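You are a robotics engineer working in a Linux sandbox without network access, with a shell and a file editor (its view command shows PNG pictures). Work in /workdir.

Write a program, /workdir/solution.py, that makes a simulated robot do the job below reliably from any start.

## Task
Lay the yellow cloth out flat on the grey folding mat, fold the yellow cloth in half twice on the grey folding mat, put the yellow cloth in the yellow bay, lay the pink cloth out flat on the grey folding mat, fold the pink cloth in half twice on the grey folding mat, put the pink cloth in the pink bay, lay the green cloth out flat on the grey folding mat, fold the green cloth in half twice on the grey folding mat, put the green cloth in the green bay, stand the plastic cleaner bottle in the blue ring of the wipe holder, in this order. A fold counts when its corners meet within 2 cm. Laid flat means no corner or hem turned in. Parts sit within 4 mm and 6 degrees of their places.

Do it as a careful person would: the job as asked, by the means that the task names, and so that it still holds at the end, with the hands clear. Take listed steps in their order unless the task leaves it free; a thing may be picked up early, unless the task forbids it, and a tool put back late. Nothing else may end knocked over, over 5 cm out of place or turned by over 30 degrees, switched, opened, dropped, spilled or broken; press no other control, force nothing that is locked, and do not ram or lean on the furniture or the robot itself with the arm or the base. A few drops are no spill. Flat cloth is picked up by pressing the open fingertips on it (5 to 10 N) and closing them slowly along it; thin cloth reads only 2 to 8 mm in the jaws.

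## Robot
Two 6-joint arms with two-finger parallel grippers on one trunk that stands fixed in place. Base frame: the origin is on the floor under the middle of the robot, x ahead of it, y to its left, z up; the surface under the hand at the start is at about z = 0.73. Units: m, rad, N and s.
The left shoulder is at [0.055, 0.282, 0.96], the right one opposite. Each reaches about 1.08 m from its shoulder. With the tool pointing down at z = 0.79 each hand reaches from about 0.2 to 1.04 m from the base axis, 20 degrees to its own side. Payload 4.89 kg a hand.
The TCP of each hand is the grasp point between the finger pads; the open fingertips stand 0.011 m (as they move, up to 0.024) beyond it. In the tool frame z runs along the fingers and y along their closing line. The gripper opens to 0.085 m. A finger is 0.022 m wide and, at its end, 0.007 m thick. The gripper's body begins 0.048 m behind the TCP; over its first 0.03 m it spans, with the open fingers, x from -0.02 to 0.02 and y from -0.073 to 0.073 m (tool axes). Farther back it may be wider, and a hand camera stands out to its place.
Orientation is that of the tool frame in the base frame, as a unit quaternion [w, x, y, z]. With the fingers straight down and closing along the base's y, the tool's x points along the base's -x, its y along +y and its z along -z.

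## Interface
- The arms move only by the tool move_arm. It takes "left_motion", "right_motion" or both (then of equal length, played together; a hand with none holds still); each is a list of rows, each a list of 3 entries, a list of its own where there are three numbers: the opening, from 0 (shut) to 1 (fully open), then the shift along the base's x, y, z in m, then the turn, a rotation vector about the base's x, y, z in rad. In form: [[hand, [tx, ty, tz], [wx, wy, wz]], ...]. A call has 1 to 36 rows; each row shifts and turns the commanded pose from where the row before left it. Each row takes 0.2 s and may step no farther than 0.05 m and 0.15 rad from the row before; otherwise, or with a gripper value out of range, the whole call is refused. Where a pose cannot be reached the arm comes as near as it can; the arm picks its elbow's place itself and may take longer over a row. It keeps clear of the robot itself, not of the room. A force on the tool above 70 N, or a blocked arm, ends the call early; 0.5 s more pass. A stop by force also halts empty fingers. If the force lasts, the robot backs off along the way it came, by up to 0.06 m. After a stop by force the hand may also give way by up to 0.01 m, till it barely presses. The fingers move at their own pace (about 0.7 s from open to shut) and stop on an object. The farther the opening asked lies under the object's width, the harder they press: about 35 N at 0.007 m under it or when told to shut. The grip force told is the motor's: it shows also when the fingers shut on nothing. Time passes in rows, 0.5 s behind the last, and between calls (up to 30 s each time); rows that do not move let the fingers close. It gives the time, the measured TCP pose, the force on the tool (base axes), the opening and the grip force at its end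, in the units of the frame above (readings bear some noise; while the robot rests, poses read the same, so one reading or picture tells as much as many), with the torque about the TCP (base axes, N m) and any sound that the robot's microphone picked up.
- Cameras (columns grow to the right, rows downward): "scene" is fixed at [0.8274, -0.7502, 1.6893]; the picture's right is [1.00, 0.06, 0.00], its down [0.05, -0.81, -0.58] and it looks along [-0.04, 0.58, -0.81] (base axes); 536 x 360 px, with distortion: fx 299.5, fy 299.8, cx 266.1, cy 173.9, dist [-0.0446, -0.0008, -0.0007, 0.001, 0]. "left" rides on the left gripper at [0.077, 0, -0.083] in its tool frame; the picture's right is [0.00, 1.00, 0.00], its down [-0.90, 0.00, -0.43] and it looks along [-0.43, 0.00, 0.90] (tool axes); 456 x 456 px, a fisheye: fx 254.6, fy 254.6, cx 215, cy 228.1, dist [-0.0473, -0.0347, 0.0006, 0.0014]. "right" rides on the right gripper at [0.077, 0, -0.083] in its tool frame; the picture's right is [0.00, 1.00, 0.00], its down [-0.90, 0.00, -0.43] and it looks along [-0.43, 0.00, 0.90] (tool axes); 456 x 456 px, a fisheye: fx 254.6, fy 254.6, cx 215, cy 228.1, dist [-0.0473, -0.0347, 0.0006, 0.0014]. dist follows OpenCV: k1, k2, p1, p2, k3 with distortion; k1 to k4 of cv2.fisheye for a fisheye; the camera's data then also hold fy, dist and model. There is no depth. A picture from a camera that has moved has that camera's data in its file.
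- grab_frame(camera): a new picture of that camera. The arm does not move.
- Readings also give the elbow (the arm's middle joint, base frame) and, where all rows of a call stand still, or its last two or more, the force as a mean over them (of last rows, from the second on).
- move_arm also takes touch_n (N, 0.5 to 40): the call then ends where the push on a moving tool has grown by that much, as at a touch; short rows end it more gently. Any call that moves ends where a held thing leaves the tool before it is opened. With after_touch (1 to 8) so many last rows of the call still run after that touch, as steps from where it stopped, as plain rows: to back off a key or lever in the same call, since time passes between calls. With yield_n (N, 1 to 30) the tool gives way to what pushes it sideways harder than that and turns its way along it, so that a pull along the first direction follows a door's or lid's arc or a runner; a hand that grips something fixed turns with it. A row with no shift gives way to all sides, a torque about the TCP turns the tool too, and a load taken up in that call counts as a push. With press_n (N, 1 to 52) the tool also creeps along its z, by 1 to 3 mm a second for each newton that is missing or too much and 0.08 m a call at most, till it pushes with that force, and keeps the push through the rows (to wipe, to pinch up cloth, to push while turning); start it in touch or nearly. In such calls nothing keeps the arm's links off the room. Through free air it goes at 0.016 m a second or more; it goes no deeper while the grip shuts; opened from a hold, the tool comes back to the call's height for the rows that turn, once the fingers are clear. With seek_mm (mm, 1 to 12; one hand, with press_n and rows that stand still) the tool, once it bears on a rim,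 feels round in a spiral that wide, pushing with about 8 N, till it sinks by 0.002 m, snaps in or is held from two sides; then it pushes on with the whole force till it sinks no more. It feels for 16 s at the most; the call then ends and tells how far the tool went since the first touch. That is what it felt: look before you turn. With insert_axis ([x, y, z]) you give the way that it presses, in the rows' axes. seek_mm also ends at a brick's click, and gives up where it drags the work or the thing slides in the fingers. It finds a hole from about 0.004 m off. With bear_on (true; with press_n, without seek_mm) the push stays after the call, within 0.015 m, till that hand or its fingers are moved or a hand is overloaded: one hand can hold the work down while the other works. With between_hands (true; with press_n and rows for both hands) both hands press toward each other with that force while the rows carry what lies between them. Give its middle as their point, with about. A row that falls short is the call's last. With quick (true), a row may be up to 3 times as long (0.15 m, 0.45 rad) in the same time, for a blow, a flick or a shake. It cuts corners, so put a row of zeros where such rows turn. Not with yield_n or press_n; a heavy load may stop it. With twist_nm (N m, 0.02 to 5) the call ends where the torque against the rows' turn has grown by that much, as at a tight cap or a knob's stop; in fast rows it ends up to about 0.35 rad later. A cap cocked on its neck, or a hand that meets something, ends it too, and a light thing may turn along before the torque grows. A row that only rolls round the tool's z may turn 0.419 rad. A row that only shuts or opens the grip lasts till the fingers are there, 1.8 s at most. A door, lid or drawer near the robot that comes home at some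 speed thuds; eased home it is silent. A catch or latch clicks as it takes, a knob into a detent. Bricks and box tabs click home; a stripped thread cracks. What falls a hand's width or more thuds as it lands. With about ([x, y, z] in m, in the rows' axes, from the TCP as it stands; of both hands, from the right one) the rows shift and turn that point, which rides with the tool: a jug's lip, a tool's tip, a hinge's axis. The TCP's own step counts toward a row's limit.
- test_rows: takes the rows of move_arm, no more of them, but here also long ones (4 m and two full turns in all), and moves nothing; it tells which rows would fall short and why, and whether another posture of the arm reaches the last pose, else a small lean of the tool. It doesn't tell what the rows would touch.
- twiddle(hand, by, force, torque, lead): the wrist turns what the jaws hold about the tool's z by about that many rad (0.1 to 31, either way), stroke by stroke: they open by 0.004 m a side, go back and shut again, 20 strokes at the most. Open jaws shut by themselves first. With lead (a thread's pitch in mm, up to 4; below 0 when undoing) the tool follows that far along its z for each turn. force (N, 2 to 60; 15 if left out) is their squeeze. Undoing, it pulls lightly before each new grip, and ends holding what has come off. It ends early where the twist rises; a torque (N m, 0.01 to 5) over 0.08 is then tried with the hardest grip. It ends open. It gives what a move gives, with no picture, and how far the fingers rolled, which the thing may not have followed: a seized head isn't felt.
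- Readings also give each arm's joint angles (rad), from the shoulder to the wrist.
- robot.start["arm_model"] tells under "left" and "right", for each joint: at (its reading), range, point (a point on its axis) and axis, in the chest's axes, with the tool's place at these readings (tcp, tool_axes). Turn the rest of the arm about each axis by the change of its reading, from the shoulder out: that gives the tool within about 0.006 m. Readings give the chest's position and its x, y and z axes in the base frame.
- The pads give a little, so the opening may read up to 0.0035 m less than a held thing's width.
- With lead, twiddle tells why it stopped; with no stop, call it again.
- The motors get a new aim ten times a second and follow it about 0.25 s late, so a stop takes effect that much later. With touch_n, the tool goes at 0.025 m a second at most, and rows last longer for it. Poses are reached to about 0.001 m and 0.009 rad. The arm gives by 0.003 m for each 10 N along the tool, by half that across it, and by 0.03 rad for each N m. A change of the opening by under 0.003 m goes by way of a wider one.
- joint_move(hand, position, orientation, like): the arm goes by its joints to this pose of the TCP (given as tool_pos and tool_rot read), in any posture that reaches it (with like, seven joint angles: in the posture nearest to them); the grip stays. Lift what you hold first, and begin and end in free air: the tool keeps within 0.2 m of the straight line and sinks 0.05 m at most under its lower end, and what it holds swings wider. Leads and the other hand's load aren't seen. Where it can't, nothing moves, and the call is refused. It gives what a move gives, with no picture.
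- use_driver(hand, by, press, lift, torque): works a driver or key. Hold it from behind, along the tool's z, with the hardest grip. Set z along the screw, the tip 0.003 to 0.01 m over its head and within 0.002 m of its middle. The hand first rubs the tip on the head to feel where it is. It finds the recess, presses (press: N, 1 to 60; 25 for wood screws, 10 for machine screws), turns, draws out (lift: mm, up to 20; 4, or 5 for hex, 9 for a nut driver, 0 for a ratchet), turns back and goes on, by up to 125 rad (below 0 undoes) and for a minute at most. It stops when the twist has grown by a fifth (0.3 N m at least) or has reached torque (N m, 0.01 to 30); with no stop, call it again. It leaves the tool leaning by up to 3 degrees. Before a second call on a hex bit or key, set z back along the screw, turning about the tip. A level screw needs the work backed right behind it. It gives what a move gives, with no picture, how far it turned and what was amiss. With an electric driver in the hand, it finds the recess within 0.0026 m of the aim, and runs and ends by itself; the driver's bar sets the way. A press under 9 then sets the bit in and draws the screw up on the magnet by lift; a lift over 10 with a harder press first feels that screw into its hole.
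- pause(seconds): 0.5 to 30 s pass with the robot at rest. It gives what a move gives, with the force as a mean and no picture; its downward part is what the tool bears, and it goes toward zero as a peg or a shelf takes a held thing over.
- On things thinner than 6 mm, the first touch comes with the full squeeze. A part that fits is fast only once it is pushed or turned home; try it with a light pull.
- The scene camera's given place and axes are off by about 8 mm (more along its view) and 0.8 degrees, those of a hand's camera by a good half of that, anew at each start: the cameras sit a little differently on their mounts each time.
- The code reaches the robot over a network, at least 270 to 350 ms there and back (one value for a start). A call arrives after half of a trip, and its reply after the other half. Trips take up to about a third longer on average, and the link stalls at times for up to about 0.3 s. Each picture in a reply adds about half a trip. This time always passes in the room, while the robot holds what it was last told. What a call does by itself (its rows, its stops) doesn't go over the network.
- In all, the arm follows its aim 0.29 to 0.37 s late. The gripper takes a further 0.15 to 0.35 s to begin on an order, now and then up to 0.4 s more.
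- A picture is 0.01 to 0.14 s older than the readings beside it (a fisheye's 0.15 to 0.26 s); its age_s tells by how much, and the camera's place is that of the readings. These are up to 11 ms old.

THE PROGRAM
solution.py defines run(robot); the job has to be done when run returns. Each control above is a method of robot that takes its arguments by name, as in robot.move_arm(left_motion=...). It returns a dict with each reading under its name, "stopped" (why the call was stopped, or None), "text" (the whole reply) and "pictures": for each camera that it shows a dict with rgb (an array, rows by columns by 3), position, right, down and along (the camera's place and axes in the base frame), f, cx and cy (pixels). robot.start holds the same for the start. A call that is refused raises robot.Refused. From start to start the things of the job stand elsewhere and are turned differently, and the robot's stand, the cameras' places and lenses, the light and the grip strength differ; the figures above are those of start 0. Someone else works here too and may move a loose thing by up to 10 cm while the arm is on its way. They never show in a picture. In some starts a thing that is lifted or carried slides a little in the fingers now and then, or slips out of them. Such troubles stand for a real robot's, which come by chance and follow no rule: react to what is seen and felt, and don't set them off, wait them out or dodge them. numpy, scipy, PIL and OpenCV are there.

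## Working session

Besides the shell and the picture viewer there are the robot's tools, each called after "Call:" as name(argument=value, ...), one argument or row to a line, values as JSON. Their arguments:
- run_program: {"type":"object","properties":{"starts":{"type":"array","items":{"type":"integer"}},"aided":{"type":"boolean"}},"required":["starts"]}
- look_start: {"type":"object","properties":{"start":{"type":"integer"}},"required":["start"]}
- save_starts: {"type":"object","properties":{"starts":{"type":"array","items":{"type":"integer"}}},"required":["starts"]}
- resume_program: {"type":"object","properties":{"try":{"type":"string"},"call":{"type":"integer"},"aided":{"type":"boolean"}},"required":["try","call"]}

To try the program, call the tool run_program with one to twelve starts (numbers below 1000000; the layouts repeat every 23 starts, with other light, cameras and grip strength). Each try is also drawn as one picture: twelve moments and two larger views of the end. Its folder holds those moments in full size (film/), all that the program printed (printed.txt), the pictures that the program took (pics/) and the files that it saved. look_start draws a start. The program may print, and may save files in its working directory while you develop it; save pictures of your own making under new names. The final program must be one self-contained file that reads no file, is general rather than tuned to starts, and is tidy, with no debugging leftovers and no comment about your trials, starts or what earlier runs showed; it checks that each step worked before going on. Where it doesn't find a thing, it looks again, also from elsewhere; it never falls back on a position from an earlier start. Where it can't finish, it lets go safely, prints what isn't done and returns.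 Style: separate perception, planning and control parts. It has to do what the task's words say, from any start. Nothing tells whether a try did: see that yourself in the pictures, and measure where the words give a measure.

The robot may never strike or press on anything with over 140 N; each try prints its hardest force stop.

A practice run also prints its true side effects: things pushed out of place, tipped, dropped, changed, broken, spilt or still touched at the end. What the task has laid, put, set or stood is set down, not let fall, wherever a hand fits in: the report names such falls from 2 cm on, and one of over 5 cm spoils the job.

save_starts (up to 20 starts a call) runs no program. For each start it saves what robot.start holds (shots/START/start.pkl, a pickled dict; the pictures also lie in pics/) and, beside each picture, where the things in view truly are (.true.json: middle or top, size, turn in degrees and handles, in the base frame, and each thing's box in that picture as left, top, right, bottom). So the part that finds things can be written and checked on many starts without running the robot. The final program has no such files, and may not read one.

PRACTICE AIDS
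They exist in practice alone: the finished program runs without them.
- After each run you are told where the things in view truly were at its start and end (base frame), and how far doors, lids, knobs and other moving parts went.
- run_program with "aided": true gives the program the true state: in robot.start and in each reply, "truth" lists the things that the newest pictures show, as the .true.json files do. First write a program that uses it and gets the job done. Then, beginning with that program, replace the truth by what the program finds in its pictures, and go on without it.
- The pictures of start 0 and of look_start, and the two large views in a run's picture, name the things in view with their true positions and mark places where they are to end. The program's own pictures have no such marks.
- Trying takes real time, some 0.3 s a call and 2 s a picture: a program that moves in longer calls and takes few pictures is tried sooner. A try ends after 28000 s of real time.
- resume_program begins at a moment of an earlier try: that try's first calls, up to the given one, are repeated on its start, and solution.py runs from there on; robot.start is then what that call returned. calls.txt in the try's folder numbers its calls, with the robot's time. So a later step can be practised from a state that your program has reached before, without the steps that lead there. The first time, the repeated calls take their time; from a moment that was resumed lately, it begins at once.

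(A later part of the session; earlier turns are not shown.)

```bash
cd /workdir; cat src/3_planning.py
```

```text
# ======================================================================================
# Planning
# ======================================================================================

OPEN = 0.085
PRESS_FORCE = 9.0           # of the fingertips on the cloth, to pinch or to slide it
EVENING_FORCE = 8.0         # to slide the upper half of a folded cloth over the lower
PARTING_FORCE = 5.0         # to draw a pleat flat
STROKE_FORCE = 3.5          # to smooth it
FOLD_SHORT = 0.028          # how much too short the second fold is laid, to be slid the rest of the way
PINCH_GAP = 0.038           # fingers that start closer together often slide over the cloth
SHOULDER = {hand: np.array([0.06, 0.42 * SIDE[hand], 0.96]) for hand in HANDS}
UPPER_ARM, FOREARM, WRIST_OFFSET, WRIST_LINK, TOOL_LENGTH = 0.425, 0.392, 0.134, 0.1, 0.242
YAW_RANGE = 2.6             # how far a hand may be turned from its arm's heading
SHELF = np.array([0.775, 0.5])      # the arms stay out of the room beyond this x and y
BOTTLE_GRIP = 0.078         # how far over its foot the bottle is held
LEVEL = np.zeros(2)

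# Balls that cover a hand with its camera: x, y, z in the tool frame, and the radius.
HAND_BALLS = np.array([[0, 0.018, 0, 0.02], [0, -0.018, 0, 0.02], [0, 0.048, -0.055, 0.025],
                       [0, -0.048, -0.055, 0.025], [0, 0, -0.1, 0.048], [0, 0, -0.16, 0.048],
                       [0.072, 0, -0.1, 0.038], [-0.04, 0, -0.125, 0.038], [0, 0, -0.26, 0.062]])


def tip_length(gap):
    """How far the fingertips stand beyond the TCP."""
    return 0.024 - 0.013 * (gap / OPEN) ** 2.5


def lean_matrix(lean):
    return cv2.Rodrigues(np.array([lean[1], -lean[0], 0.0]))[0]


@dataclass
class Pose:
    """A hand pointing down, turned by yaw, its fingers then swung toward lean by |lean| rad.

    The fingers close across heading(yaw); the camera sits behind them, seen along that heading.
    """
    pos: np.ndarray
    yaw: float
    gap: float
    lean: np.ndarray

    @classmethod
    def measured(cls, position, quaternion, gap, near_yaw):
        axes = Rotation.from_quat(np.roll(quaternion, -1)).as_matrix()
        lean = unit(axes[:2, 2]) * np.arccos(np.clip(-axes[2, 2], -1, 1))
        yaw = bearing(-lean_matrix(lean).T @ axes[:, 0])
        return cls(np.array(position, float), near_yaw + wrap(yaw - near_yaw), gap, lean)

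    @property
    def axes(self):
        c, s = heading(self.yaw)
        return lean_matrix(self.lean) @ np.array([[-c, -s, 0], [-s, c, 0], [0, 0, -1]])

    @property
    def axis(self):
        return -lean_matrix(self.lean)[:, 2]

    @property
    def tip(self):
        return self.pos + tip_length(self.gap) * self.axis

    def moved(self, shift=0.0, gap=None):
        return replace(self, pos=self.pos + shift, gap=self.gap if gap is None else gap)

    def toward(self, goal, share):
        return Pose(self.pos + share * (goal.pos - self.pos), self.yaw + share * (goal.yaw - self.yaw),
                    goal.gap, self.lean + share * (goal.lean - self.lean))


def finger_dip(pose):
    """How far the lowest corner of a leaning hand's fingertips lies under their middle."""
    return 0.011 * abs(pose.axes[2, 0]) + (pose.gap / 2 + 0.007) * abs(pose.axes[2, 1])


def arm_heading(hand, point):
    out = point[:2] - SHOULDER[hand][:2]
    return bearing(out) + SIDE[hand] * np.arcsin(WRIST_OFFSET / max(norm(out), 0.14))


def wrist_points(hand, pose):
    """The three wrist joints, from the hand back to the forearm."""
    axis = pose.axis
    flange = pose.pos - TOOL_LENGTH * axis
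    x, y = perp(heading(arm_heading(hand, flange)))
    middle = flange - WRIST_LINK * unit([-axis[2] * y, axis[2] * x, axis[0] * y - axis[1] * x])
    return flange, middle, middle + SIDE[hand] * WRIST_OFFSET * np.array([x, y, 0])


def spare_reach(hand, pose):
    return UPPER_ARM + FOREARM - norm(wrist_points(hand, pose)[2] - SHOULDER[hand])


def arm_balls(hand, pose):
    """Balls that cover a hand, its wrist and its forearm."""
    flange, middle, wrist = wrist_points(hand, pose)
    span, back = norm(SHOULDER[hand] - wrist), unit(SHOULDER[hand] - wrist)
    cosine = min((FOREARM ** 2 + span ** 2 - UPPER_ARM ** 2) / (2 * FOREARM * span), 1)
    forearm = cosine * back + np.sqrt(1 - cosine ** 2) * unit(UP - back[2] * back)
    links = [flange, middle, (middle + wrist) / 2, wrist] + [wrist + s * forearm for s in (0.08, 0.16, 0.24)]
    return (np.vstack([pose.pos + HAND_BALLS[:, :3] @ pose.axes.T, links]),
            np.r_[HAND_BALLS[:, 3], np.full(len(links), 0.062)])


def reaching(hand, tip, yaw, gap, lean=LEVEL, way=None, spare=0.012):
    """The pose with the fingertips at tip, leaned further (toward way) as far as the reach needs."""
    way = heading(arm_heading(hand, tip)) if way is None else way
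    for extra in np.arange(0, 1.0, 0.03):
        pose = Pose(tip, yaw, gap, lean + extra * way)
        pose = pose.moved(-tip_length(gap) * pose.axis)
        if spare_reach(hand, pose) >= spare:
            break
    return pose


def awkwardness(poses):
    """How far the hands are turned from where their cameras point away from each other."""
    return sum(abs(pose.yaw + 0.6 * SIDE[hand]) for hand, pose in poses.items())


def steps(poses, stages, stride=0.045):
    """Both hands' poses, row by row, through the stages; a stage maps hands to their next poses."""
    for stage in stages:
        goal = {**poses, **stage}
        count = int(np.ceil(max(max(norm(goal[h].pos - poses[h].pos) / stride, 1,
                                    (abs(goal[h].yaw - poses[h].yaw) + norm(goal[h].lean - poses[h].lean)) / 0.145)
                                for h in HANDS)))
        for i in range(1, count + 1):
            yield {hand: poses[hand].toward(goal[hand], i / count) for hand in HANDS}
        poses = goal


def lay_track(hang, brush, last=0.003):
    """The fingertips' distance from their end and their height while they lay hanging cloth down.

    The track starts flat enough for the surface to brush the hem backward.
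    """
    return [(hang + brush, hang + 0.02), (hang + brush - 0.07, hang - 0.03), (0.025, last + 0.017), (0.0, last)]


@dataclass
class Grip:
    """A pinch. Its directions are those at pick-up; they turn with the hand."""
    xy: np.ndarray          # where the fingertips come down, midway between them
    ridge: np.ndarray       # along the pleat that they raise
    facing: np.ndarray      # what has to point forward when the cloth is laid
    inward: np.ndarray      # the step to a second try
    gap: float = PINCH_GAP
    parting: list = ()              # the shifts and openings that draw the pleat flat on letting go
    lean: np.ndarray = field(default_factory=LEVEL.copy)
    drift: np.ndarray = None        # the hand's shift while the fingers shut
    least: float = 0.0013           # the opening reads at least this much when all the layers are held
    most: float = OPEN              # and at most this much
    firm: bool = False              # whether no layer may creep in the fingers


@dataclass
class Progress:
    """What is known of a cloth beyond what the pictures show."""
    folds: int = None               # how often it is, or should now be, neatly folded; None while it isn't even flat
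    fold: Fold = None
    held: list = field(default_factory=list)        # the points by which it was last laid
    missed: list = field(default_factory=list)      # where pinches have failed since
    stroked: list = field(default_factory=list)     # where it has been smoothed since
    towed: bool = False
    stowed: bool = False


@dataclass
class Handling:
    """A go that lifts a cloth and lays it down. Approach, lift and lay are lists of stages."""
    grips: dict
    approach: list
    lift: list
    lay: list
    parting: list           # step by step, each hand with its shift and opening as it lets go
    stretch: float          # how far two hands may part to pull the cloth taut before they lay it
    after: Progress = field(default_factory=Progress)


@dataclass
class Slide:
    """A go in which the hands press on a cloth and one or both slide along the table, which leaves no pleat."""
    grips: dict
    approach: list
    goal: dict
    force: float
    after: Progress


class Planner:
    """Finds poses and paths that the arms can reach without meeting each other, the bottle or the shelf."""

    def __init__(self):
        self.mat = None
        self.brink = None
        self.bays = {}
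        self.cap = None
        self.random = np.random.default_rng(0)

    # ------------------------------------------------------------ free motion

    def clear(self, poses):
        balls = {hand: arm_balls(hand, pose) for hand, pose in poses.items()}
        for hand, (points, radii) in balls.items():
            pose = poses[hand]
            if spare_reach(hand, pose) < 0.002 or abs(pose.yaw - arm_heading(hand, pose.pos)) > YAW_RANGE:
                return False
            if (norm(np.maximum(SHELF - points[:, :2], 0)) < radii + 0.005).any():
                return False
            if self.cap is not None:
                over = np.maximum(points[:, 2] - self.cap[2], 0)
                if (np.hypot(norm(points[:, :2] - self.cap[:2]), over) < radii + 0.035).any():
                    return False
        if len(balls) < 2:
            return True
        (a, a_radii), (b, b_radii) = balls.values()
        return (norm(a[:, None] - b) - a_radii[:, None] - b_radii).min() > 0.012

    def passable(self, poses, stages):
        return all(self.clear(row) for row in list(steps(poses, stages))[:0:-2])

    def park(self, hand):
        return reaching(hand, np.array([0.6, 0.42 * SIDE[hand] - 0.04, TABLE_Z + 0.27]), 0.0, OPEN)

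    def route(self, poses, goal):
        """Stages through free air to the goal, or None."""
        parked = {hand: self.park(hand) for hand in HANDS}
        for via in ([], *([{hand: pose}] for hand, pose in goal.items()), [parked]):
            if self.passable(poses, via + [{**poses, **goal}]):
                return via + [{**poses, **goal}]
        return None

    def lookout(self, hand, xy, yaw=0.0, height=0.235):
        """A pose over a spot, drawn back toward the robot as far as it takes to be clear."""
        for back in np.arange(0, 0.3, 0.03):
            pose = reaching(hand, at(xy, TABLE_Z + height) - [back, 0, 0], yaw, OPEN)
            if self.clear({hand: pose}):
                break
        return pose

    def watch(self):
        """Both hands over the mat, where their cameras see all of it."""
        return {hand: self.lookout(hand, self.mat.centre + [0.01, 0.11 * SIDE[hand]]) for hand in HANDS}

    def calibration_poses(self):
        return [{hand: self.lookout(hand, self.mat.centre + [-0.06, apart * SIDE[hand]], yaw * SIDE[hand], height)
                 for hand in HANDS} for apart, yaw, height in ((0.16, 0.9, 0.26), (0.13, -0.9, 0.19))]

    def viewpoints(self, xy, hand=None):
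        """A hand and two goals from which its camera sees a spot, with the other hand away."""
        hand = hand or ("left" if xy[1] > self.mat.centre[1] else "right")
        middle = np.clip(xy, [0.6, -0.6], [0.92, SHELF[1] - 0.2])
        return hand, [{hand: self.lookout(hand, middle + [0, side * SIDE[hand]]), OTHER[hand]: self.park(OTHER[hand])}
                      for side in (0.07, -0.07)]

    # ------------------------------------------------------------ pinching and laying

    def inland(self, xy):
        """How far points lie from the table's front edge."""
        return (xy - self.mat.centre) @ heading(self.mat.yaw) + self.brink

    def off_holder(self, xy):
        """How far points lie outside the nearest bay; below zero in one."""
        return np.min([bay.outside(xy) for bay in self.bays.values()], axis=0)

    def floor(self, grip):
        """The height of the surface under a grip, or None where a finger would meet a wall or miss the table."""
        reach = grip.gap / 2 + 0.007
        points = np.array([grip.xy + a * 0.011 * grip.ridge + b * reach * perp(grip.ridge)
                           for a in (-1, 1) for b in np.linspace(-1, 1, 5)])
        outside = self.off_holder(points)
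        if outside.min() > HOLDER_WALL + 0.004 and self.inland(points).min() > 0:
            return self.mat.z
        return HOLDER_FLOOR_Z if outside.max() < -0.003 else None

    def pinch_poses(self, hand, grip):
        """The poses just over the cloth in which a hand can make this grip."""
        ahead, z = arm_heading(hand, grip.xy), self.floor(grip)
        for yaw in ahead + wrap(bearing(grip.ridge) + np.array([0, np.pi]) - ahead) if z else ():
            way = heading(ahead + wrap(yaw - ahead, np.pi))
            pose = reaching(hand, at(grip.xy, z + 0.003), yaw, grip.gap, grip.lean, way, spare=0.006)
            if norm(pose.lean - grip.lean) < 0.45 and self.clear({hand: pose}):
                yield pose.moved(finger_dip(pose) * UP)

    def choices(self, grips):
        """All the ways to pose the hands for these grips, the easiest first."""
        poses = product(*(self.pinch_poses(*item) for item in grips.items()))
        return sorted((dict(zip(grips, choice)) for choice in poses), key=awkwardness)

    def approach(self, poses, pinches):
        over = {hand: reaching(hand, pose.tip + 0.07 * UP, pose.yaw, pose.gap, pose.lean) for hand, pose in pinches.items()}
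        stages = self.route(poses, {**{hand: self.park(hand) for hand in HANDS}, **over})
        return stages and stages + [{hand: pose.moved(0.01 * UP) for hand, pose in pinches.items()}, pinches]

    def carry(self, poses, grips, end, way, track, z=None, tilt=0.0, stretch=0.0):
        """The go that lifts the cloth at these grips and lays it toward way along a track, or None.

        The point midway between the hands ends at end, and the hands then lean ahead by tilt.
        """
        z = self.mat.z if z is None else z
        middle = np.mean([grip.xy for grip in grips.values()], axis=0)
        over_holder = self.off_holder([middle, end]).min() < 0
        facing = sum(grip.facing for grip in grips.values())
        if len(grips) == 2:
            normal = perp(grips["left"].xy - middle)
            facing = normal * np.sign(normal @ facing)
        turn = wrap(bearing(way) - bearing(facing))
        spins = {hand: turn + wrap(bearing(way) - bearing(grip.facing) - turn) for hand, grip in grips.items()}

        def held(pinches, point, share=1.0, lean=LEVEL):
            stage = {}
            for hand, grip in grips.items():
                pose = reaching(hand, point + at(turned(grip.xy - middle, share * turn), 0),
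                                pinches[hand].yaw + share * spins[hand], 0.0, turned(grip.lean, share * turn) + lean)
                stage[hand] = pose.moved(finger_dip(pose) * UP)
            return stage

        for pinches in self.choices(grips):
            points = [at(end - back * way, z + height) for back, height in track]
            lay = [held(pinches, point, lean=-way * tilt * (1 - back / track[0][0])) for point, (back, _) in zip(points, track)]
< truncated lines 326-468 >
...      return None

    # ------------------------------------------------------------ folding and putting away

    def first_fold(self, poses, cloth):
        """Both hands lift the cloth by its middle line and lay it down doubled, turned to suit the next fold."""
        quad = cloth.quad
        sides = {hand: np.argmax(SIDE[hand] * quad.normals @ perp(heading(self.mat.yaw))) for hand in HANDS}
        along = unit(quad.middles[sides["left"]] - quad.middles[sides["right"]])
        for slant, side in ((1.02, 1), (0.9, 1), (0.7, -1), (-0.9, 1), (-0.9, -1)):
            facing, way = -side * perp(along), side * heading(self.mat.yaw + slant)
            grips = {hand: Grip(quad.middles[k] - 0.014 * SIDE[hand] * along - 0.002 * facing, along, facing,
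                                -0.008 * SIDE[hand] * along, firm=True) for hand, k in sides.items()}
            found = self.carry(poses, grips, self.mat.point(-0.005) + 0.045 * way, way, lay_track(0.11, 0.06, 0.005))
            if found:
                log('chosen', 'F1', {h: (np.round(g.xy, 3).tolist(), round(float(bearing(g.ridge)), 2)) for h, g in found.grips.items()})  #DBG
                return replace(found, after=Progress(1, Fold(-way)))
        return None

    def second_fold(self, poses, cloth, fold):
        """Both hands take one end of the doubled cloth and lay it down a little short of the other.

        They stand close, so they lean apart; the one at the crease leans most, as its layers can't part.
        """
        quad, bite = cloth.quad, 0.04
        k = np.argmax(quad.normals @ fold.hem)
        ends = sorted(((k + 1) % 4, k - 1), key=lambda side: quad.middles[side] @ heading(self.mat.yaw))
        span = CLOTH_SIDE - 2 * bite - FOLD_SHORT
        track = [(span - 0.008, 0.008), (span / 2 + 0.008, 0.38 * span), (0.015, 0.019), (0.0, 0.007)]
        for lean, near in product((0.0, 0.06, 0.12, 0.25), ends):
            out, way = quad.normals[near], quad.normals[near - 2]
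            hem = perp(out) * np.sign(perp(out) @ fold.hem)
            at_crease, at_hem = sorted(quad.corners[[near, near - 3]], key=lambda corner: corner @ hem)
            grips = [edge_grip(cloth.outermost(xy, out), out, bite, 2, facing=way, lean=swing * hem, least=least)
                     for xy, swing, least in ((at_hem - 0.012 * hem, -lean, 0.0028), (at_crease + 0.016 * hem, 0.45, 0.0018))]
            grips.sort(key=lambda grip: -grip.xy[1])
            aside = (grips[0].xy + grips[1].xy - 2 * quad.middles[near]) @ hem / 2 + 0.002
            end = quad.middles[near - 2] + aside * hem - (bite + FOLD_SHORT) * way
            found = self.carry(poses, dict(zip(HANDS, grips)), end, way, track)
            if found:
                log('chosen', 'FO', {h: (np.round(g.xy, 3).tolist(), round(float(bearing(g.ridge)), 2)) for h, g in found.grips.items()}, lean, way)  #DBG
                return replace(found, after=Progress(2, Fold(hem, way, top=quad.middles[near - 2] @ way - FOLD_SHORT)))
        return None

    def even_up(self, poses, cloth, progress, layers):
        """One hand skims over the curled corner of the top layer, presses it flat and slides it toward the bottom one.

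        The second layer follows in part. Uncurling adds length, so the slide stops short.
        """
        fold, lag = progress.fold, max(layers.bottom - layers.top, 0)
        stroke = max(lag - 0.016, 0.4 * lag)
        xy = (cloth.reach(fold.hem) - 0.017) * fold.hem + (layers.top - 0.005) * fold.end
        after = replace(progress, fold=replace(fold, bottom=layers.bottom, top=layers.top + stroke + 0.02),
                        stroked=progress.stroked + [xy])
        for hand in HANDS[::-1]:
            grip = Grip(xy, fold.end, fold.end, LEVEL, 0.012)
            found = self.slide(poses, {hand: grip}, {hand: xy + stroke * fold.end}, 0.0, EVENING_FORCE, after)
            if found:
                log('chosen', 'EV%.0f' % (1000 * stroke), {h: (np.round(g.xy, 3).tolist(), round(float(bearing(g.ridge)), 2)) for h, g in found.grips.items()})  #DBG
                *way_in, _, press = found.approach
                skim = [{hand: press[hand].moved(at(-back * fold.end, 0.007 + back / 8))} for back in (0.024, 0.024, 0.012, 0, 0)]
                return replace(found, approach=[*way_in, *skim, press])
        return None

    def stow(self, poses, cloth, fold, bay):
        """One hand lifts the folded cloth by its four corners, which keeps them together, and lays it in its bay."""
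        quad, bite, half = cloth.quad, 0.046, CLOTH_SIDE / np.sqrt(8)
        k = np.argmax(quad.corners @ fold.loose)
        out = unit(quad.normals[k] + quad.normals[k - 1])
        grip = edge_grip(cloth.outermost(quad.corners[k], out), out, bite, 4, facing=out, least=0.00355, most=0.0056)
        hang = 2 * half - bite
        track = [(hang + 0.014, hang + 0.055), (hang + 0.014, hang + 0.008), (hang - 0.03, hang - 0.025), (0.02, 0.02), (0.0, 0.005)]
        for way in sorted((turned(normal, np.pi / 4) for normal in bay.normals()), key=lambda way: -way @ out):
            hem, end = (turned(direction, bearing(way) - bearing(out)) for direction in (fold.hem, fold.end))
            found = self.carry(poses, {"right": grip}, bay.centre + (half - bite) * way + 0.007 * end, way, track, bay.z)
            if found:
                log('chosen', 'ST', {h: (np.round(g.xy, 3).tolist(), round(float(bearing(g.ridge)), 2)) for h, g in found.grips.items()})  #DBG
                return replace(found, after=Progress(fold=Fold(hem, end), stowed=True))
        return None

    def next_go(self, poses, cloth, progress, layers, bay):
        """What to do with a cloth next; layers are known if it is folded twice."""
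        if progress.folds == 0:
            return self.first_fold(poses, cloth)
        if progress.folds == 1:
            return self.second_fold(poses, cloth, progress.fold)
        if progress.folds == 2:
            lagging = layers.outermost - layers.top > 0.01 and layers.outermost - layers.bottom < 0.013
            if lagging and len(progress.stroked) < (2 if layers.meet else 4):
                return self.even_up(poses, cloth, progress, layers)
            if layers.meet:
                return self.stow(poses, cloth, progress.fold, bay)
        return self.flatten(poses, cloth, progress)

    # ------------------------------------------------------------ the bottle

    def bottle_pose(self, foot, gap, lean):
        """The right hand round the body of an upright bottle whose foot is at this point."""
        yaw = arm_heading("right", foot) + 0.03
        return Pose(foot + BOTTLE_GRIP * UP, yaw, gap, lean * heading(yaw))

    def bottle_track(self, foot, ring):
        """Where the bottle's foot goes on its way over the ring: low round the holder, if that way is free."""
        ahead, over = heading(self.mat.yaw), at(ring.centre, ring.top + 0.018)
        beyond = max(bay.centre @ ahead + bay.side / 2 for bay in self.bays.values()) + HOLDER_WALL + BOTTLE_WIDTH / 2 + 0.014
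        beside = ring.centre + 0.06 * unit(foot[:2] - ring.centre)
        low = [foot[:2], foot[:2] + max(beyond - foot[:2] @ ahead, 0) * ahead, beside + (beyond - beside @ ahead) * ahead]
        line = np.vstack([np.linspace(a, b, 12) for a, b in zip(low, low[1:])])
        if self.off_holder(line).min() < HOLDER_WALL + BOTTLE_WIDTH / 2 + 0.003:
            low = low[:1]
        return [at(xy, foot[2] + 0.008) for xy in low] + [at(low[-1], over[2]), over]

    def bottle_lean(self, foot):
        """The least lean with which the right hand reaches the bottle and can lift it, or None."""
        for lean in np.arange(0.75, 1.2, 0.025):
            if all(spare_reach("right", self.bottle_pose(foot + rise * UP, OPEN, lean)) > 0.003 for rise in (0, 0.04)):
                return lean
        return None


@dataclass
class Option:
    """A way to take hold of a cloth: one grip to trail it by, or two to spread it by."""
    score: float
    grips: list
    span: float = 0.0       # up to which two hands may part
    square: bool = False    # whether the cloth will hang from two neighbouring corners at its full width
    kind: str = ''  #DBG


def stroking(stroke):
    """Letting go of a pleat while the fingers slide this far."""
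    return [(LEVEL, 0.012), (0.4 * stroke, PINCH_GAP + 0.004), (stroke, PINCH_GAP + 0.004)]


def corner_grip(tip, facing):
    """A pleat along the line that halves a corner."""
    out = tip.outward
    return Grip(tip.xy - 0.021 * out, out, facing, -0.009 * out, parting=stroking(0.014 * out))


def hem_grip(xy, out, facing):
    """A pleat across a hem, just inside it."""
    return Grip(xy - 0.011 * out, out, facing, -0.008 * out, parting=stroking(0.008 * out))


def peg_grip(xy, front, aside):
    """A pleat along the front hem, right at its end: the cloth then hangs at its full width, as if pegged out."""
    return Grip(xy - (PINCH_GAP / 2 + 0.012) * front - 0.011 * aside, aside, front, -0.005 * (front + aside),
                parting=stroking(0.045 * front + 0.003 * aside))


def edge_grip(xy, out, bite, layers, lean=LEVEL, **more):
    """A hold on all the layers at an edge; a pinch on their face would take only the top one.

    One finger keeps them still; the other, set lower, comes over the mat and pushes the edge up.
    """
    gap = bite + 0.007
    slope = (layers * CLOTH_THICKNESS + 0.0003) / (gap + 0.007)
    return Grip(xy + (gap / 2 - bite) * out, perp(out), inward=-0.003 * out, gap=gap, lean=lean - slope * out,
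                drift=-gap / 2 * out, firm=True, **more)


def corner_beliefs(cloth, held):
    """Each tip with the belief (0..1) that it is one of the cloth's four corners."""
    def hung(points):
        """How far points lie from the line between the held ones."""
        line = np.linspace(held[0], held[-1], 20)
        return norm(points[..., None, :] - line).min(-1)

    for tip in cloth.tips:
        pleated = 0.45 * bell(tip.angle - 0.8, 0.35) * min(tip.straight / 0.025, 1)
        # Only a corner gets this far from the rest of the cloth, and a corner hangs lowest.
        far_out = 0.7 * np.clip((norm(cloth.outline - tip.xy).max() / CLOTH_SIDE - 1.1) / 0.15, 0, 1)
        lowest = 0.45 * bell(hung(cloth.outline).max() - hung(tip.xy), 0.012) if held else 0.0
        belief = 1 - (1 - max(tip.cornerness, pleated, 0.04)) * (1 - max(far_out, lowest) * (tip.angle < 2.1))
        yield belief * (1.0 if cloth.room(tip.xy - 0.02 * tip.outward) > 0.04 else 0.1), tip


def front_of(cloth, a, b):
    """Across the line between two points, away from the cloth's middle."""
    normal = perp(unit(a - b))
    return normal * (1 if normal @ (a - cloth.centre) > 0 else -1)


def pair_option(cloth, a, b, belief):
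    """Spreading the cloth by two tips, taken for the ends of one hem."""
    distance, along, front = norm(a.xy - b.xy), unit(a.xy - b.xy), front_of(cloth, a.xy, b.xy)
    border = cloth.border(a.xy, b.xy)
    bulge = (cloth.outline[border] - a.xy) @ front
    score = (belief * (0.25 + 0.75 * bell(max(bulge.max(), 0), 0.03)) * (0.4 + 0.6 * bell(distance - CLOTH_SIDE, 0.04))
             * (0.6 + 0.4 * np.mean(cloth.shade[border] < 0.12)))
    grips, pegs = [], 0
    for tip, aside in ((a, along), (b, -along)):
        hem, flank = sorted(tip.legs, key=lambda leg: leg @ aside)
        if abs(tip.angle - np.pi / 2) < 0.35 and tip.straight > 0.02 and hem @ aside < -0.5 and flank @ front < 0:
            own_front = unit(-flank + np.sign(perp(hem) @ -flank) * perp(hem))
            grips.append(peg_grip(tip.xy, own_front, perp(own_front) * np.sign(perp(own_front) @ -hem)))
            pegs += 1
        else:
            grips.append(corner_grip(tip, turned(tip.outward, np.pi / 4 * np.sign(cross(aside, front)))))
    taut = distance > 0.98 * CLOTH_SIDE and np.abs(bulge).max() < 0.006
    deep = ((a.xy - cloth.outline) @ front).max() > 0.62 * CLOTH_SIDE
    return Option(score, grips, 0.0 if taut else 1.36 * CLOTH_SIDE, pegs == 2 and deep and cloth.area > 0.6 * CLOTH_SIDE ** 2,
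                  kind='P%d_' % pegs,  #DBG
                  )


def kite_options(cloth, head, tail, belief):
    """Spreading a drawn-out cloth by one end and by a hem near the other, which lets a free corner hang lowest."""
    for way in (1, -1):
        run = cloth.run(tail, way)
        length = norm(run[-1] - run[0])
        if length > 0.045:
            i = max(min(len(run) - 24, 150), 35)
            out = -way * perp(unit(run[min(i + 9, len(run) - 1)] - run[i - 9]))
            along = unit(head.xy - run[i])
            front = perp(along) * np.sign(perp(along) @ out)
            yield Option(0.5 * belief * (0.4 + 0.6 * bell(tail.angle - np.pi / 2, 0.4)) * min(0.3 + length / 0.14, 1.2),
                         [corner_grip(head, front), hem_grip(run[i], out, front)], 1.36 * CLOTH_SIDE,
                         kind='K',  #DBG
                         )


def flattening_options(cloth, held, fold):
    cover = cloth.area / CLOTH_SIDE ** 2
    crumpled = np.clip((0.7 - cover) / 0.2, 0.1, 1)
    corners = list(corner_beliefs(cloth, held))
    if fold and cover < 0.62 and cloth.quad.stray < 0.03:
        # The ends of a crease look like corners, but aren't.
        corners = [(belief if unit(tip.xy - cloth.centre) @ fold.loose > 0.25 else 0.02 * belief, tip) for belief, tip in corners]
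    for belief, tip in corners:
        again = any(norm(tip.xy - xy) < 0.05 for xy in held)
        yield Option((0.02 + 0.13 * belief) * crumpled * (0.3 if again else 1), [corner_grip(tip, -tip.outward)],
                     kind='T',  #DBG
                     )
    for angle in (0.0, np.pi / 2, 0.8, -0.8):
        yield Option(0.002, [Grip(cloth.centre, heading(angle), heading(angle), 0.01 * heading(angle))],
                     kind='C',  #DBG
                     )
    for (belief_a, a), (belief_b, b) in combinations(corners, 2):
        distance, belief = norm(a.xy - b.xy) / CLOTH_SIDE, np.sqrt(belief_a * belief_b)
        if 0.72 < distance < 1.1:
            fresh = sum(all(norm(tip.xy - xy) > 0.06 for xy in held) for tip in (a, b))
            yield pair_option(cloth, a, b, belief * (0.6 + cover) * (0.3, 0.75, 1.0)[fresh])
        elif distance > 1.12:
            yield from kite_options(cloth, a, b, belief * crumpled)
            yield from kite_options(cloth, b, a, belief * crumpled)
        # Held by a corner and by any far point, the cloth lets a neighbour of that corner hang lowest.
        if distance > 0.55 and not all(any(norm(tip.xy - xy) < 0.05 for xy in held) for tip in (a, b)):
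            front = front_of(cloth, a.xy, b.xy)
            yield Option((0.17 * max(belief_a, belief_b) + 0.1 * belief) * min(distance + 0.1, 1) * crumpled,
                         [corner_grip(a, front), corner_grip(b, front)], 1.36 * CLOTH_SIDE,
                         kind='S',  #DBG
                         )
```

```bash
cd /workdir; ls runs | tail -14; cat dev/x22.py; cat dev/ev.py; for d in runs/022*; do echo == $d; grep -hE 'chosen (FO|EV|ST|F1)|ENDS|QUART|SMOOTH|INBAY|STOWED|CORNER' $d/log*.txt $d/printed.txt 2>/dev/null | cut -c1-200 | head -3; done | head -40
```

```text
021_start129
021_start130
022_start131
022_start132
022_start133
022_start134
022_start135
022_start136
022_start137
022_start138
022_start139
022_start140
022_start141
022_start142

def kshot(job, xy, loose, kind):
    arms, plan, tag = job.arms, job.plan, job.arms.tag
    corner = xy + 0.09 * loose
    for hand, off in product(('right', 'left'), (0.0, 0.5, -0.5, 0.8, -0.8)):
        ahead = arm_heading(hand, corner); yaw = ahead + wrap(bearing(-loose) + off - ahead)
        pose = reaching(hand, at(corner + 0.032 * heading(yaw), TABLE_Z + 0.046), yaw, OPEN, 0.35 * heading(yaw))
        if plan.clear({hand: pose}) and norm(pose.lean - 0.35 * heading(yaw)) < 0.1:
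            arms.tag = 'k' + kind + tag
            try:
                job.go({hand: pose.moved(0.04 * UP), OTHER[hand]: plan.park(OTHER[hand])})
                arms.move({hand: pose}, hands=[hand], settle=True); arms.look(hand)
                arms.move({hand: pose.moved(0.06 * UP)}, hands=[hand])
            except Setback: log('no view k')
            break
    arms.tag = tag

_in_bay = Job.is_in_bay
def in_bay(self, colour, fold):
    bay = self.plan.bays[colour]
    self.arms.tag += 'x1'
    log('LOOSE', self.arms.tag, -fold.end, fold.loose, bay.centre)
    a = is_stowed(self.views_of(bay.centre), colour, bay); b = is_smooth(self.close_view(bay.centre), bay.centre, fold)
    log('INBAY', a, b); kshot(self, bay.centre, fold.loose, 'bay')
    return a and b
Job.is_in_bay = in_bay
_inspect = Job.inspect
def inspect(self, cloth, progress):
    log('QUAD', self.arms.tag, cloth.quad.corners)
    if progress.folds == 2:
        fold = progress.fold
        log('LOOSE', self.arms.tag, -fold.end, fold.loose, cloth.quad.centre); log('CORNER', self.arms.tag, cloth.reach(fold.hem) * fold.hem + (fold.top + FOLD_SHORT) * fold.end)
        n = self.arms.n
    found = _inspect(self, cloth, progress)
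    if progress.folds == 2:
        if self.arms.n == n: self.close_view(cloth.centre)
    return found
Job.inspect = inspect

def run(robot):
    k = int(round(robot.start['pictures']['scene']['f'] * 100))
    rng = np.random.default_rng(k + 3); t0 = time.time(); order = []
    def cap(job, cloth, progress):
        late = time.time() - t0
        if (late > 2500 and progress.folds is None and cloth.area < 0.6 * CLOTH_SIDE ** 2) or (late > 2800 and progress.folds is None): raise KeyboardInterrupt
        log('MODE', {k: v for k, v in OPT.items() if not callable(v)})
    OPT.update(cap=cap)
    job = Job(robot)
    try:
        job.survey()
        mock = type(robot).__name__ == 'Mock'
        for n in range(3): job.put_away(CLOTHS[(k * (not mock) + n) % 3])
    except KeyboardInterrupt: print('time cap')
    except Setback as s: print(s)
"""python3 dev/ev.py RUN lo hi S kind: per fold-over: before, after FO, after each EV, all in the frame of the target corner"""
import sys; A2=sys.argv; sys.argv=['x']
exec(open('/workdir/dev/fo.py').read().split("if __name__=='__main__':\n    run=ARG")[0])
def fixed(run,k,tag,name,S,corner,end,hem,half,z=0.74):
    F=[f for f in files(run,k,'*_'+name+tag) if 'scene' not in f]
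    if not F: return np.zeros((S,S,3),np.uint8)
    c=corner-(half-0.04)*end-(half-0.02)*hem
    v=load(F[-1]); u=np.linspace(-half,half,S); xy=c+u[:,None,None]*end-u[None,:,None]*hem
    im=sharp(cv2.remap(v.rgb,v.project(np.dstack([xy,np.full((S,S),z)])).astype(np.float32),None,cv2.INTER_CUBIC)[...,::-1]).copy()
    px=lambda p:(int(round(S/2-(p-c)@hem/half*S/2)),int(round(S/2+(p-c)@end/half*S/2)))
    for d in (-0.02,0,0.02): cv2.line(im,px(corner+d*end+0.02*hem),px(corner+d*end+0.01*hem),(0,0,255) if d==0 else (255,255,255),1)
    cv2.line(im,px(corner+0.03*end),px(corner+0.04*end),(0,0,255),1)
    return im
def info(run,r):
    k=r['k']; T=logtext(run,k); m=re.search(rf"CORNER {r['nxt']} (\[.*?\])",T)
    if not m: return None
    cc,cr,side=frame(run,k,r['nxt']); return np.array(eval(m.group(1))),-cr,side
if __name__=='__main__':
    run=A2[1]; lo,hi,S=map(int,A2[2:5]); kind=A2[5]; ims=[];lab=[]
    for i,r in list(enumerate(folds(run)))[lo:hi]:
        I=info(run,r)
        if I is None: continue
        k=r['k']; n=int(r['nxt'][1:]); T=logtext(run,k)
        for j in range(3):
            tag=r['nxt'][0]+str(n+j); ims.append(fixed(run,k,tag,kind+'mat',S,*I,0.09 if kind=='l' else 0.05))
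            lab.append('%d %s %s d%s f%s %s'%(i,k,tag,r['mode'].get('drag'),r['mode'].get('force'),r['pinch'][-1]) if j==0 else tag)
    save(ims,6,lab)
== runs/022_start131
chosen F1 {'left': ([0.773, 0.063], 1.56), 'right': ([0.77, -0.162], 1.56)}
chosen FO {'left': ([0.714, 0.033], -2.13), 'right': ([0.663, -0.047], -2.13)} 0.06 [0.8563, -0.5165]
CORNER g8 [0.877, -0.1711]
== runs/022_start132
chosen F1 {'left': ([0.774, 0.054], 1.58), 'right': ([0.777, -0.175], 1.58)}
chosen FO {'left': ([0.712, 0.036], -2.14), 'right': ([0.657, -0.049], -2.14)} 0.0 [0.8547, -0.5191]
CORNER p12 [0.8743, -0.1763]
== runs/022_start133
chosen F1 {'left': ([0.777, 0.054], 1.57), 'right': ([0.778, -0.171], 1.57)}
chosen FO {'left': ([0.714, 0.033], -2.15), 'right': ([0.661, -0.049], -2.15)} 0.06 [0.868, -0.4966]
CORNER y7 [0.9096, -0.1523]
== runs/022_start134
chosen F1 {'left': ([0.78, 0.061], 1.57), 'right': ([0.78, -0.169], 1.57)}
chosen FO {'left': ([0.714, 0.037], -2.11), 'right': ([0.663, -0.048], -2.11)} 0.06 [0.8585, -0.5129]
CORNER p9 [0.8646, -0.1866]
== runs/022_start135
chosen F1 {'left': ([0.767, 0.057], 1.57), 'right': ([0.767, -0.17], 1.57)}
chosen FO {'left': ([0.712, 0.033], -2.13), 'right': ([0.661, -0.048], -2.13)} 0.06 [0.8486, -0.529]
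CORNER p8 [0.8617, -0.1813]
== runs/022_start136
chosen F1 {'left': ([0.778, 0.058], 1.57), 'right': ([0.778, -0.171], 1.57)}
chosen FO {'left': ([0.712, 0.036], -2.14), 'right': ([0.659, -0.047], -2.14)} 0.06 [0.8658, -0.5003]
CORNER g7 [0.8952, -0.1612]
== runs/022_start137
chosen F1 {'left': ([0.769, 0.057], 1.62), 'right': ([0.78, -0.167], 1.62)}
chosen FO {'left': ([0.715, 0.033], -2.13), 'right': ([0.662, -0.049], -2.13)} 0.06 [0.8792, -0.4765]
CORNER y8 [0.9118, -0.1472]
== runs/022_start138
chosen F1 {'left': ([0.77, 0.062], 1.57), 'right': ([0.77, -0.165], 1.57)}
chosen FO {'left': ([0.713, 0.034], -2.11), 'right': ([0.665, -0.048], -2.11)} 0.06 [0.8647, -0.5022]
CORNER y16 [0.8738, -0.1764]
== runs/022_start139
chosen F1 {'left': ([0.778, 0.057], 1.55), 'right': ([0.774, -0.171], 1.55)}
chosen FO {'left': ([0.712, 0.037], -2.15), 'right': ([0.658, -0.047], -2.15)} 0.06 [0.8462, -0.5329]
CORNER y6 [0.8711, -0.1776]
== runs/022_start140
chosen F1 {'left': ([0.772, 0.056], 1.59), 'right': ([0.776, -0.171], 1.59)}
chosen FO {'left': ([0.712, 0.034], -2.15), 'right': ([0.657, -0.05], -2.15)} 0.0 [0.8569, -0.5154]
CORNER g9 [0.8846, -0.1698]
```

```bash
cd /workdir; sed -n 322,470p src/3_planning.py
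```

```text
        for pinches in self.choices(grips):
            points = [at(end - back * way, z + height) for back, height in track]
            lay = [held(pinches, point, lean=-way * tilt * (1 - back / track[0][0])) for point, (back, _) in zip(points, track)]
            if not (self.clear(pinches) and all(self.clear(stage) for stage in lay)):
                continue
            raised = at(middle, points[0][2] if over_holder else min(z + 0.13, points[0][2]))
            shares = (0.0, 0.35, 0.7) if abs(turn) > 0.4 else (0.0,)
            lift = [held(pinches, raised + share * (points[0] - raised), share) for share in shares] + lay[:1]
            approach = self.approach(poses, pinches)
            if approach and self.passable(approach[-3], approach[-2:] + lift + lay[1:]):
                parting = zip(*([(hand, turned(shift, spins[hand]), gap) for shift, gap in grip.parting]
                                for hand, grip in grips.items()))
                return Handling(grips, approach, lift, lay[1:], list(parting), stretch)
        return None

    def slide(self, poses, grips, goals, turn, force, after):
        """The go that presses the fingertips on the cloth at these grips and slides them to the goals, or None."""
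        for presses in self.choices(grips):
            goal = {hand: reaching(hand, at(xy, presses[hand].tip[2]), presses[hand].yaw + turn, presses[hand].gap, spare=0.006)
                    for hand, xy in goals.items()}
            approach = self.clear(presses) and self.clear({**presses, **goal}) and self.approach(poses, presses)
            if approach:
                return Slide(grips, approach, goal, force, after)
        return None

    # ------------------------------------------------------------ laying flat

    def lanes(self):
        """The end and the direction of each line along which a cloth can be drawn out over the mat."""
        for slant, side in product((0.65, -0.65, 0.0), (1, -1)):
            way = side * heading(self.mat.yaw + np.pi / 2 + slant)
            middle = self.mat.point(-0.025, 0.005) if slant else self.mat.point(-0.05, 0.06)
            yield middle + 0.155 * way, way

    def trail(self, poses, grip, cloth):
        """One hand lifts the cloth and draws it out in a line, so that its corners show."""
        def cost(hand, end, way):
            crowded = min(cloth.room(end - back * way) for back in (0, 0.1, 0.2, 0.3, 0.36)) < 0.07
            far = max(norm(xy - SHOULDER[hand][:2]) for xy in (grip.xy, end, end - 0.37 * way))
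            return abs(wrap(bearing(way) - bearing(grip.facing))) / 2 + 5 * norm(end - 0.37 * way - grip.xy) + 5 * crowded + 8 * far

        for hand, (end, way) in sorted(product(HANDS, self.lanes()), key=lambda choice: cost(choice[0], *choice[1])):
            found = self.carry(poses, {hand: grip}, end, way, lay_track(0.32, 0.05, 0.01))
            if found:
                return found
        return None

    def spread(self, poses, option):
        """Two hands lift the cloth, pull it taut and lay it over the mat.

        A cloth that hangs square is draped: it is let go beyond the table's edge, where the pleats fall open.
        """
        ahead = heading(self.mat.yaw)
        plans = []
        for pair in (option.grips, option.grips[::-1]):
            line = pair[0].xy - pair[1].xy
            turn = abs(wrap(bearing(line) - self.mat.yaw - np.pi / 2))
            side = np.sign(cross(pair[0].facing + pair[1].facing, line))
            if turn < 1.95:
                plans.append((turn + side * option.square, pair, side))
        for _, pair, side in sorted(plans, key=lambda plan: plan[0]):
            width = norm(pair[0].xy - pair[1].xy)
            aside, stretch = max(width - CLOTH_SIDE, 0) / 2, max(option.span - width, 0)
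            if option.square:
                grips = [replace(grip, facing=-side * grip.facing, parting=()) for grip in pair]
                end = self.mat.point(-self.brink - (0.01 if side < 0 else 0.022), aside)
                found = self.carry(poses, dict(zip(HANDS, grips)), end, -ahead, lay_track(0.21, 0.05), tilt=0.4, stretch=stretch)
                option.kind += 'D' if side < 0 else 'V'  #DBG
            else:
                end = self.mat.point(0.07 * side - 0.012, aside)
                found = self.carry(poses, dict(zip(HANDS, pair)), end, side * ahead, lay_track(0.22, 0.045, 0.007), stretch=stretch)
            if found:
                return found
        return None

    def tow(self, poses, cloth):
        """Both hands slide a spread cloth by its far corners until it lies in the middle of the mat."""
        ahead, left = self.mat.normals()[:2]
        tips = [tip for tip in cloth.tips if self.inland(tip.xy) > 0.1]
        ends = [max(tips, key=lambda tip: tip.xy @ (ahead + SIDE[hand] * left), default=None) for hand in HANDS]
        if ends[0] is ends[1] or abs(norm(ends[0].xy - ends[1].xy) / CLOTH_SIDE - 1) > 0.12:
            return None
        along, width = unit(ends[0].xy - ends[1].xy), max(norm(ends[0].xy - ends[1].xy), CLOTH_SIDE) + 0.002
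        gap, turn = 0.012, wrap(bearing(left) - bearing(along))
        back, inset = max(0.011, *(0.006 + 1.4 * norm(cloth.border_point(tip.xy) - tip.xy) for tip in ends)), 0.012
        grips = {hand: Grip(tip.xy + back * perp(along) - inset * SIDE[hand] * along, perp(along), ahead, LEVEL, gap)
                 for hand, tip in zip(HANDS, ends)}
        goals = {hand: self.mat.point(CLOTH_SIDE / 2 - 0.012 - back, SIDE[hand] * (width / 2 - inset)) for hand in HANDS}
        found = self.slide(poses, grips, goals, turn, PRESS_FORCE,
                           Progress(held=[goal - CLOTH_SIDE * ahead for goal in goals.values()], towed=True))
        if found: log('chosen', 'TOW', {h: (np.round(g.xy, 3).tolist(), round(float(bearing(g.ridge)), 2)) for h, g in grips.items()})  #DBG
        return found

    def smooth(self, poses, cloth, progress):
        """One hand holds a nearly flat cloth down while the other strokes its worst corner or hem outward.

        The stroke runs along the weave, which doesn't stretch. It can't undo what lies tucked under the far hem.
        """
        depth, xy, normals = find_flaw(cloth)
        ahead = heading(self.mat.yaw)
        tried = any(norm(xy - before) < 0.04 for before in progress.stroked)
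        if tried or depth > 0.04 or min(normal @ ahead for normal in normals) > 0.7:
            return None
        after = replace(progress, stroked=progress.stroked + [xy])
        out, *aside = sorted(normals, key=lambda normal: abs(normal @ ahead))
        end = xy - 0.011 * sum(aside)
        stroke = Grip(end - ((1.4 if aside else 2) * depth + 0.016) * out, perp(out), out, LEVEL, 0.0)
        for lean, hand in product((0.0, 0.15, 0.3, 0.45), sorted(HANDS, key=lambda hand: -SIDE[hand] * out[1])):
            hold = Grip(end - 0.225 * out - 0.006 * sum(aside), out, out, LEVEL, 0.012, lean=lean * out)
            found = self.slide(poses, {hand: stroke, OTHER[hand]: hold}, {hand: end + 0.008 * out}, 0.0, STROKE_FORCE, after)
            if found:
                log('chosen', 'RUB%.0f' % (1000 * depth), {h: (np.round(g.xy, 3).tolist(), round(float(bearing(g.ridge)), 2)) for h, g in found.grips.items()})  #DBG
                return found
        return None

    def stretched(self, lay, top, taut):
        """The stages of a lay for hands that have parted from top to taut; it shifts clear of the holder."""
        apart = unit(top["left"].tip - top["right"].tip)
        before, after = ((poses["left"].tip - poses["right"].tip) @ apart for poses in (top, taut))
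        gained = max(after - before - 0.004, 0)
        aside = (max(before + gained, CLOTH_SIDE) - max(before, CLOTH_SIDE)) / 2
        log('STRETCH', after, gained)  #DBG
        return [{hand: reaching(hand, pose.tip + (SIDE[hand] * gained / 2 + aside) * apart, pose.yaw, pose.gap, pose.lean)
                 for hand, pose in stage.items()} for stage in lay]

    def flatten(self, poses, cloth, progress):
        """The most promising next go at a cloth that does not lie flat on the mat."""
        def rank(option):
            misses = sum(norm(grip.xy - xy) < 0.012 for grip in option.grips for xy in progress.missed)
            return option.score * 0.3 ** misses * np.exp(0.15 * self.random.standard_normal())

        draped = self.inland(cloth.outline).min() < 0.005 and cloth.area > 0.55 * CLOTH_SIDE ** 2
        found = self.tow(poses, cloth) if (draped or is_flat(cloth)) and not progress.towed else None
        if not found and cloth.area > 0.88 * CLOTH_SIDE ** 2 and self.mat.outside(cloth.outline).max() < 0.003:
            found = self.smooth(poses, cloth, progress)
        if found:
            return found
        cloth.tips = [tip for tip in cloth.tips if self.inland(tip.xy) > 0.012]
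        options = sorted(flattening_options(cloth, progress.held, progress.fold), key=rank, reverse=True)
        log('options', [(o.kind, round(float(o.score), 2)) for o in options[:6]])  #DBG
        for option in options:
            found = self.spread(poses, option) if len(option.grips) == 2 else self.trail(poses, option.grips[0], cloth)
            if found:
                log('chosen', option.kind + '%.2f' % option.score, {h: (np.round(g.xy, 3).tolist(), round(float(bearing(g.ridge)), 2)) for h, g in found.grips.items()})  #DBG
                return found
        return None

    # ------------------------------------------------------------ folding and putting away
```

```bash
cd /workdir; sed -n '/^def brightness/,/^# ---.*bottle/p' src/2_perception.py | head -170; grep -n "def is_quartered" -A22 src/2_perception.py; grep -n "def is_halved" -A14 src/2_perception.py;  grep -n "def is_flat" -A14 src/2_perception.py
```

```text
def brightness(view, xy):
    """The logarithm of a close view's brightness at these points of a folded cloth."""
    pixels = view.project(np.dstack([xy, np.full(xy.shape[:2], STACK_Z)]))
    return sample(np.log(view.rgb.sum(2, dtype=np.float32) + 10), pixels)


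def is_smooth(view, centre, fold):
    """Whether the middle of a folded cloth is free of the long edges of a layer that has fallen back."""
    span = np.arange(-0.036, 0.036, 0.001)
    level = brightness(view, centre + span[:, None, None] * fold.hem + (span[:, None] - 0.008) * fold.end)
    steep = np.hypot(*np.gradient(cv2.GaussianBlur(level, (0, 0), 0.9))) > 0.065
    log('SMOOTH', steep.mean())  #DBG
    return steep.mean() < 0.045


def is_quartered(cloth, fold, leeway):
    """Whether the outline is that of the cloth folded twice, with its hems on each other; it may be longer by leeway."""
    length, width = (np.ptp(cloth.outline @ way) - CLOTH_SIDE / 2 for way in (fold.end, fold.hem))
    log('QUART', length, width, cloth.quad.gaps, cloth.area / (CLOTH_SIDE / 2) ** 2, cloth.quad.skew)  #DBG
    return -0.016 < length < leeway and -0.008 < width < 0.015 and cloth.area > 0.85 * (CLOTH_SIDE / 2) ** 2


@dataclass
class Layers:
    """How far the corners of a cloth folded twice reach toward its end."""
    bottom: float
    outermost: float
    top: float
    meet: bool              # whether all four lie together


def find_layers(view, cloth, fold):
    """The top layer ends just beyond the hindmost edge that shows on the cloth, or else at the outline."""
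    hem = cloth.reach(fold.hem)
    outermost = (cloth.outline[cloth.outline @ fold.hem > hem - 0.018] @ fold.end).max()
    bottom, farthest = min(fold.bottom, outermost), min(fold.top, outermost)
    reach = np.arange(farthest - 0.045, outermost, 0.001)
    level = brightness(view, (hem - np.arange(0.008, 0.04, 0.001))[:, None, None] * fold.hem + reach[:, None] * fold.end)
    steep = np.abs(np.gradient(cv2.GaussianBlur(level, (0, 0), 0.8, sigmaY=2.5), axis=1)) > 0.045
    top = min(np.median(np.where(steep, reach + 0.008, outermost).min(1)), farthest)
    meet = outermost - bottom < 0.013 and outermost - top < 0.017
    log('ENDS', np.round(1000 * (np.array([outermost, top, farthest]) - bottom), 1), 'bottom', round(bottom, 4))  #DBG
    return Layers(bottom, outermost, top, meet and is_quartered(cloth, fold, 0.011) and is_smooth(view, cloth.centre, fold))


def is_stowed(views, colour, bay):
    """Whether a folded cloth covers the middle of its bay and keeps within the walls."""
    grid = Grid(bay.centre, bay.side / 2 + 0.04, 0.001)
    masks = [colour_mask(balanced(grid.warp(view, bay.z + 0.004)), colour) for view in views]
    middle, within = np.zeros((2, *grid.shape), np.uint8)
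    grid.fill(middle, bay, 1, -BAY_FRAME - 0.003)
    grid.fill(within, bay, 1, 0.004)
    covered, beyond = (masks[0] & masks[1] & middle).sum(), ((masks[0] & masks[1]) > within).sum()
    log('STOWED', covered * grid.step ** 2 / (CLOTH_SIDE / 2) ** 2, beyond * grid.step ** 2)  #DBG
    return covered * grid.step ** 2 > 0.86 * (CLOTH_SIDE / 2) ** 2 and beyond * grid.step ** 2 < 0.0002


# ---------------------------------------------------------------- the holder and the bottle
530:def is_quartered(cloth, fold, leeway):
531-    """Whether the outline is that of the cloth folded twice, with its hems on each other; it may be longer by leeway."""
532-    length, width = (np.ptp(cloth.outline @ way) - CLOTH_SIDE / 2 for way in (fold.end, fold.hem))
533-    log('QUART', length, width, cloth.quad.gaps, cloth.area / (CLOTH_SIDE / 2) ** 2, cloth.quad.skew)  #DBG
534-    return -0.016 < length < leeway and -0.008 < width < 0.015 and cloth.area > 0.85 * (CLOTH_SIDE / 2) ** 2
535-
536-
537-@dataclass
538-class Layers:
539-    """How far the corners of a cloth folded twice reach toward its end."""
540-    bottom: float
541-    outermost: float
542-    top: float
543-    meet: bool              # whether all four lie together
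544-
545-
546-def find_layers(view, cloth, fold):
547-    """The top layer ends just beyond the hindmost edge that shows on the cloth, or else at the outline."""
548-    hem = cloth.reach(fold.hem)
549-    outermost = (cloth.outline[cloth.outline @ fold.hem > hem - 0.018] @ fold.end).max()
550-    bottom, farthest = min(fold.bottom, outermost), min(fold.top, outermost)
551-    reach = np.arange(farthest - 0.045, outermost, 0.001)
552-    level = brightness(view, (hem - np.arange(0.008, 0.04, 0.001))[:, None, None] * fold.hem + reach[:, None] * fold.end)
507:def is_halved(cloth):
508-    """Whether the outline is that of the cloth folded once, with its layers on each other."""
509-    quad = cloth.quad
510-    excess = np.roll(quad.sides, -quad.sides.argmin()) - CLOTH_SIDE / np.array([2, 1, 2, 1])
511-    return (np.abs(excess).max() < 0.014 and excess[::2].max() < 0.0095 and quad.skew < 0.15
512-            and quad.gaps.max() < 0.014 and quad.stray < 0.011)
513-
514-
515-def brightness(view, xy):
516-    """The logarithm of a close view's brightness at these points of a folded cloth."""
517-    pixels = view.project(np.dstack([xy, np.full(xy.shape[:2], STACK_Z)]))
518-    return sample(np.log(view.rgb.sum(2, dtype=np.float32) + 10), pixels)
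519-
520-
521-def is_smooth(view, centre, fold):
482:def is_flat(cloth):
483-    """Whether all four hems lie out straight at their full length."""
484-    quad = cloth.quad
485-    return (quad.sides.min() > CLOTH_SIDE - 0.012 and quad.sides.max() < 1.1 * CLOTH_SIDE and quad.skew < 0.08
486-            and quad.gaps.max() < 0.008 and quad.stray < 0.009 and not any(map(cloth.is_blunt, quad.corners)))
487-
488-
489-def find_flaw(cloth):
490-    """Where an outline falls most short of the whole square: by how much, at which point, and the normals there."""
491-    def square(x):
492-        return Square(x[:2], x[2], CLOTH_SIDE, MAT_Z)
493-
494-    guess = [*cloth.quad.centre, bearing(cloth.quad.normals[0])]
495-    whole = square(least_squares(lambda x: square(x).outside(cloth.outline[::8]), guess, loss="cauchy", f_scale=0.0015).x)
496-    flaws = []
```

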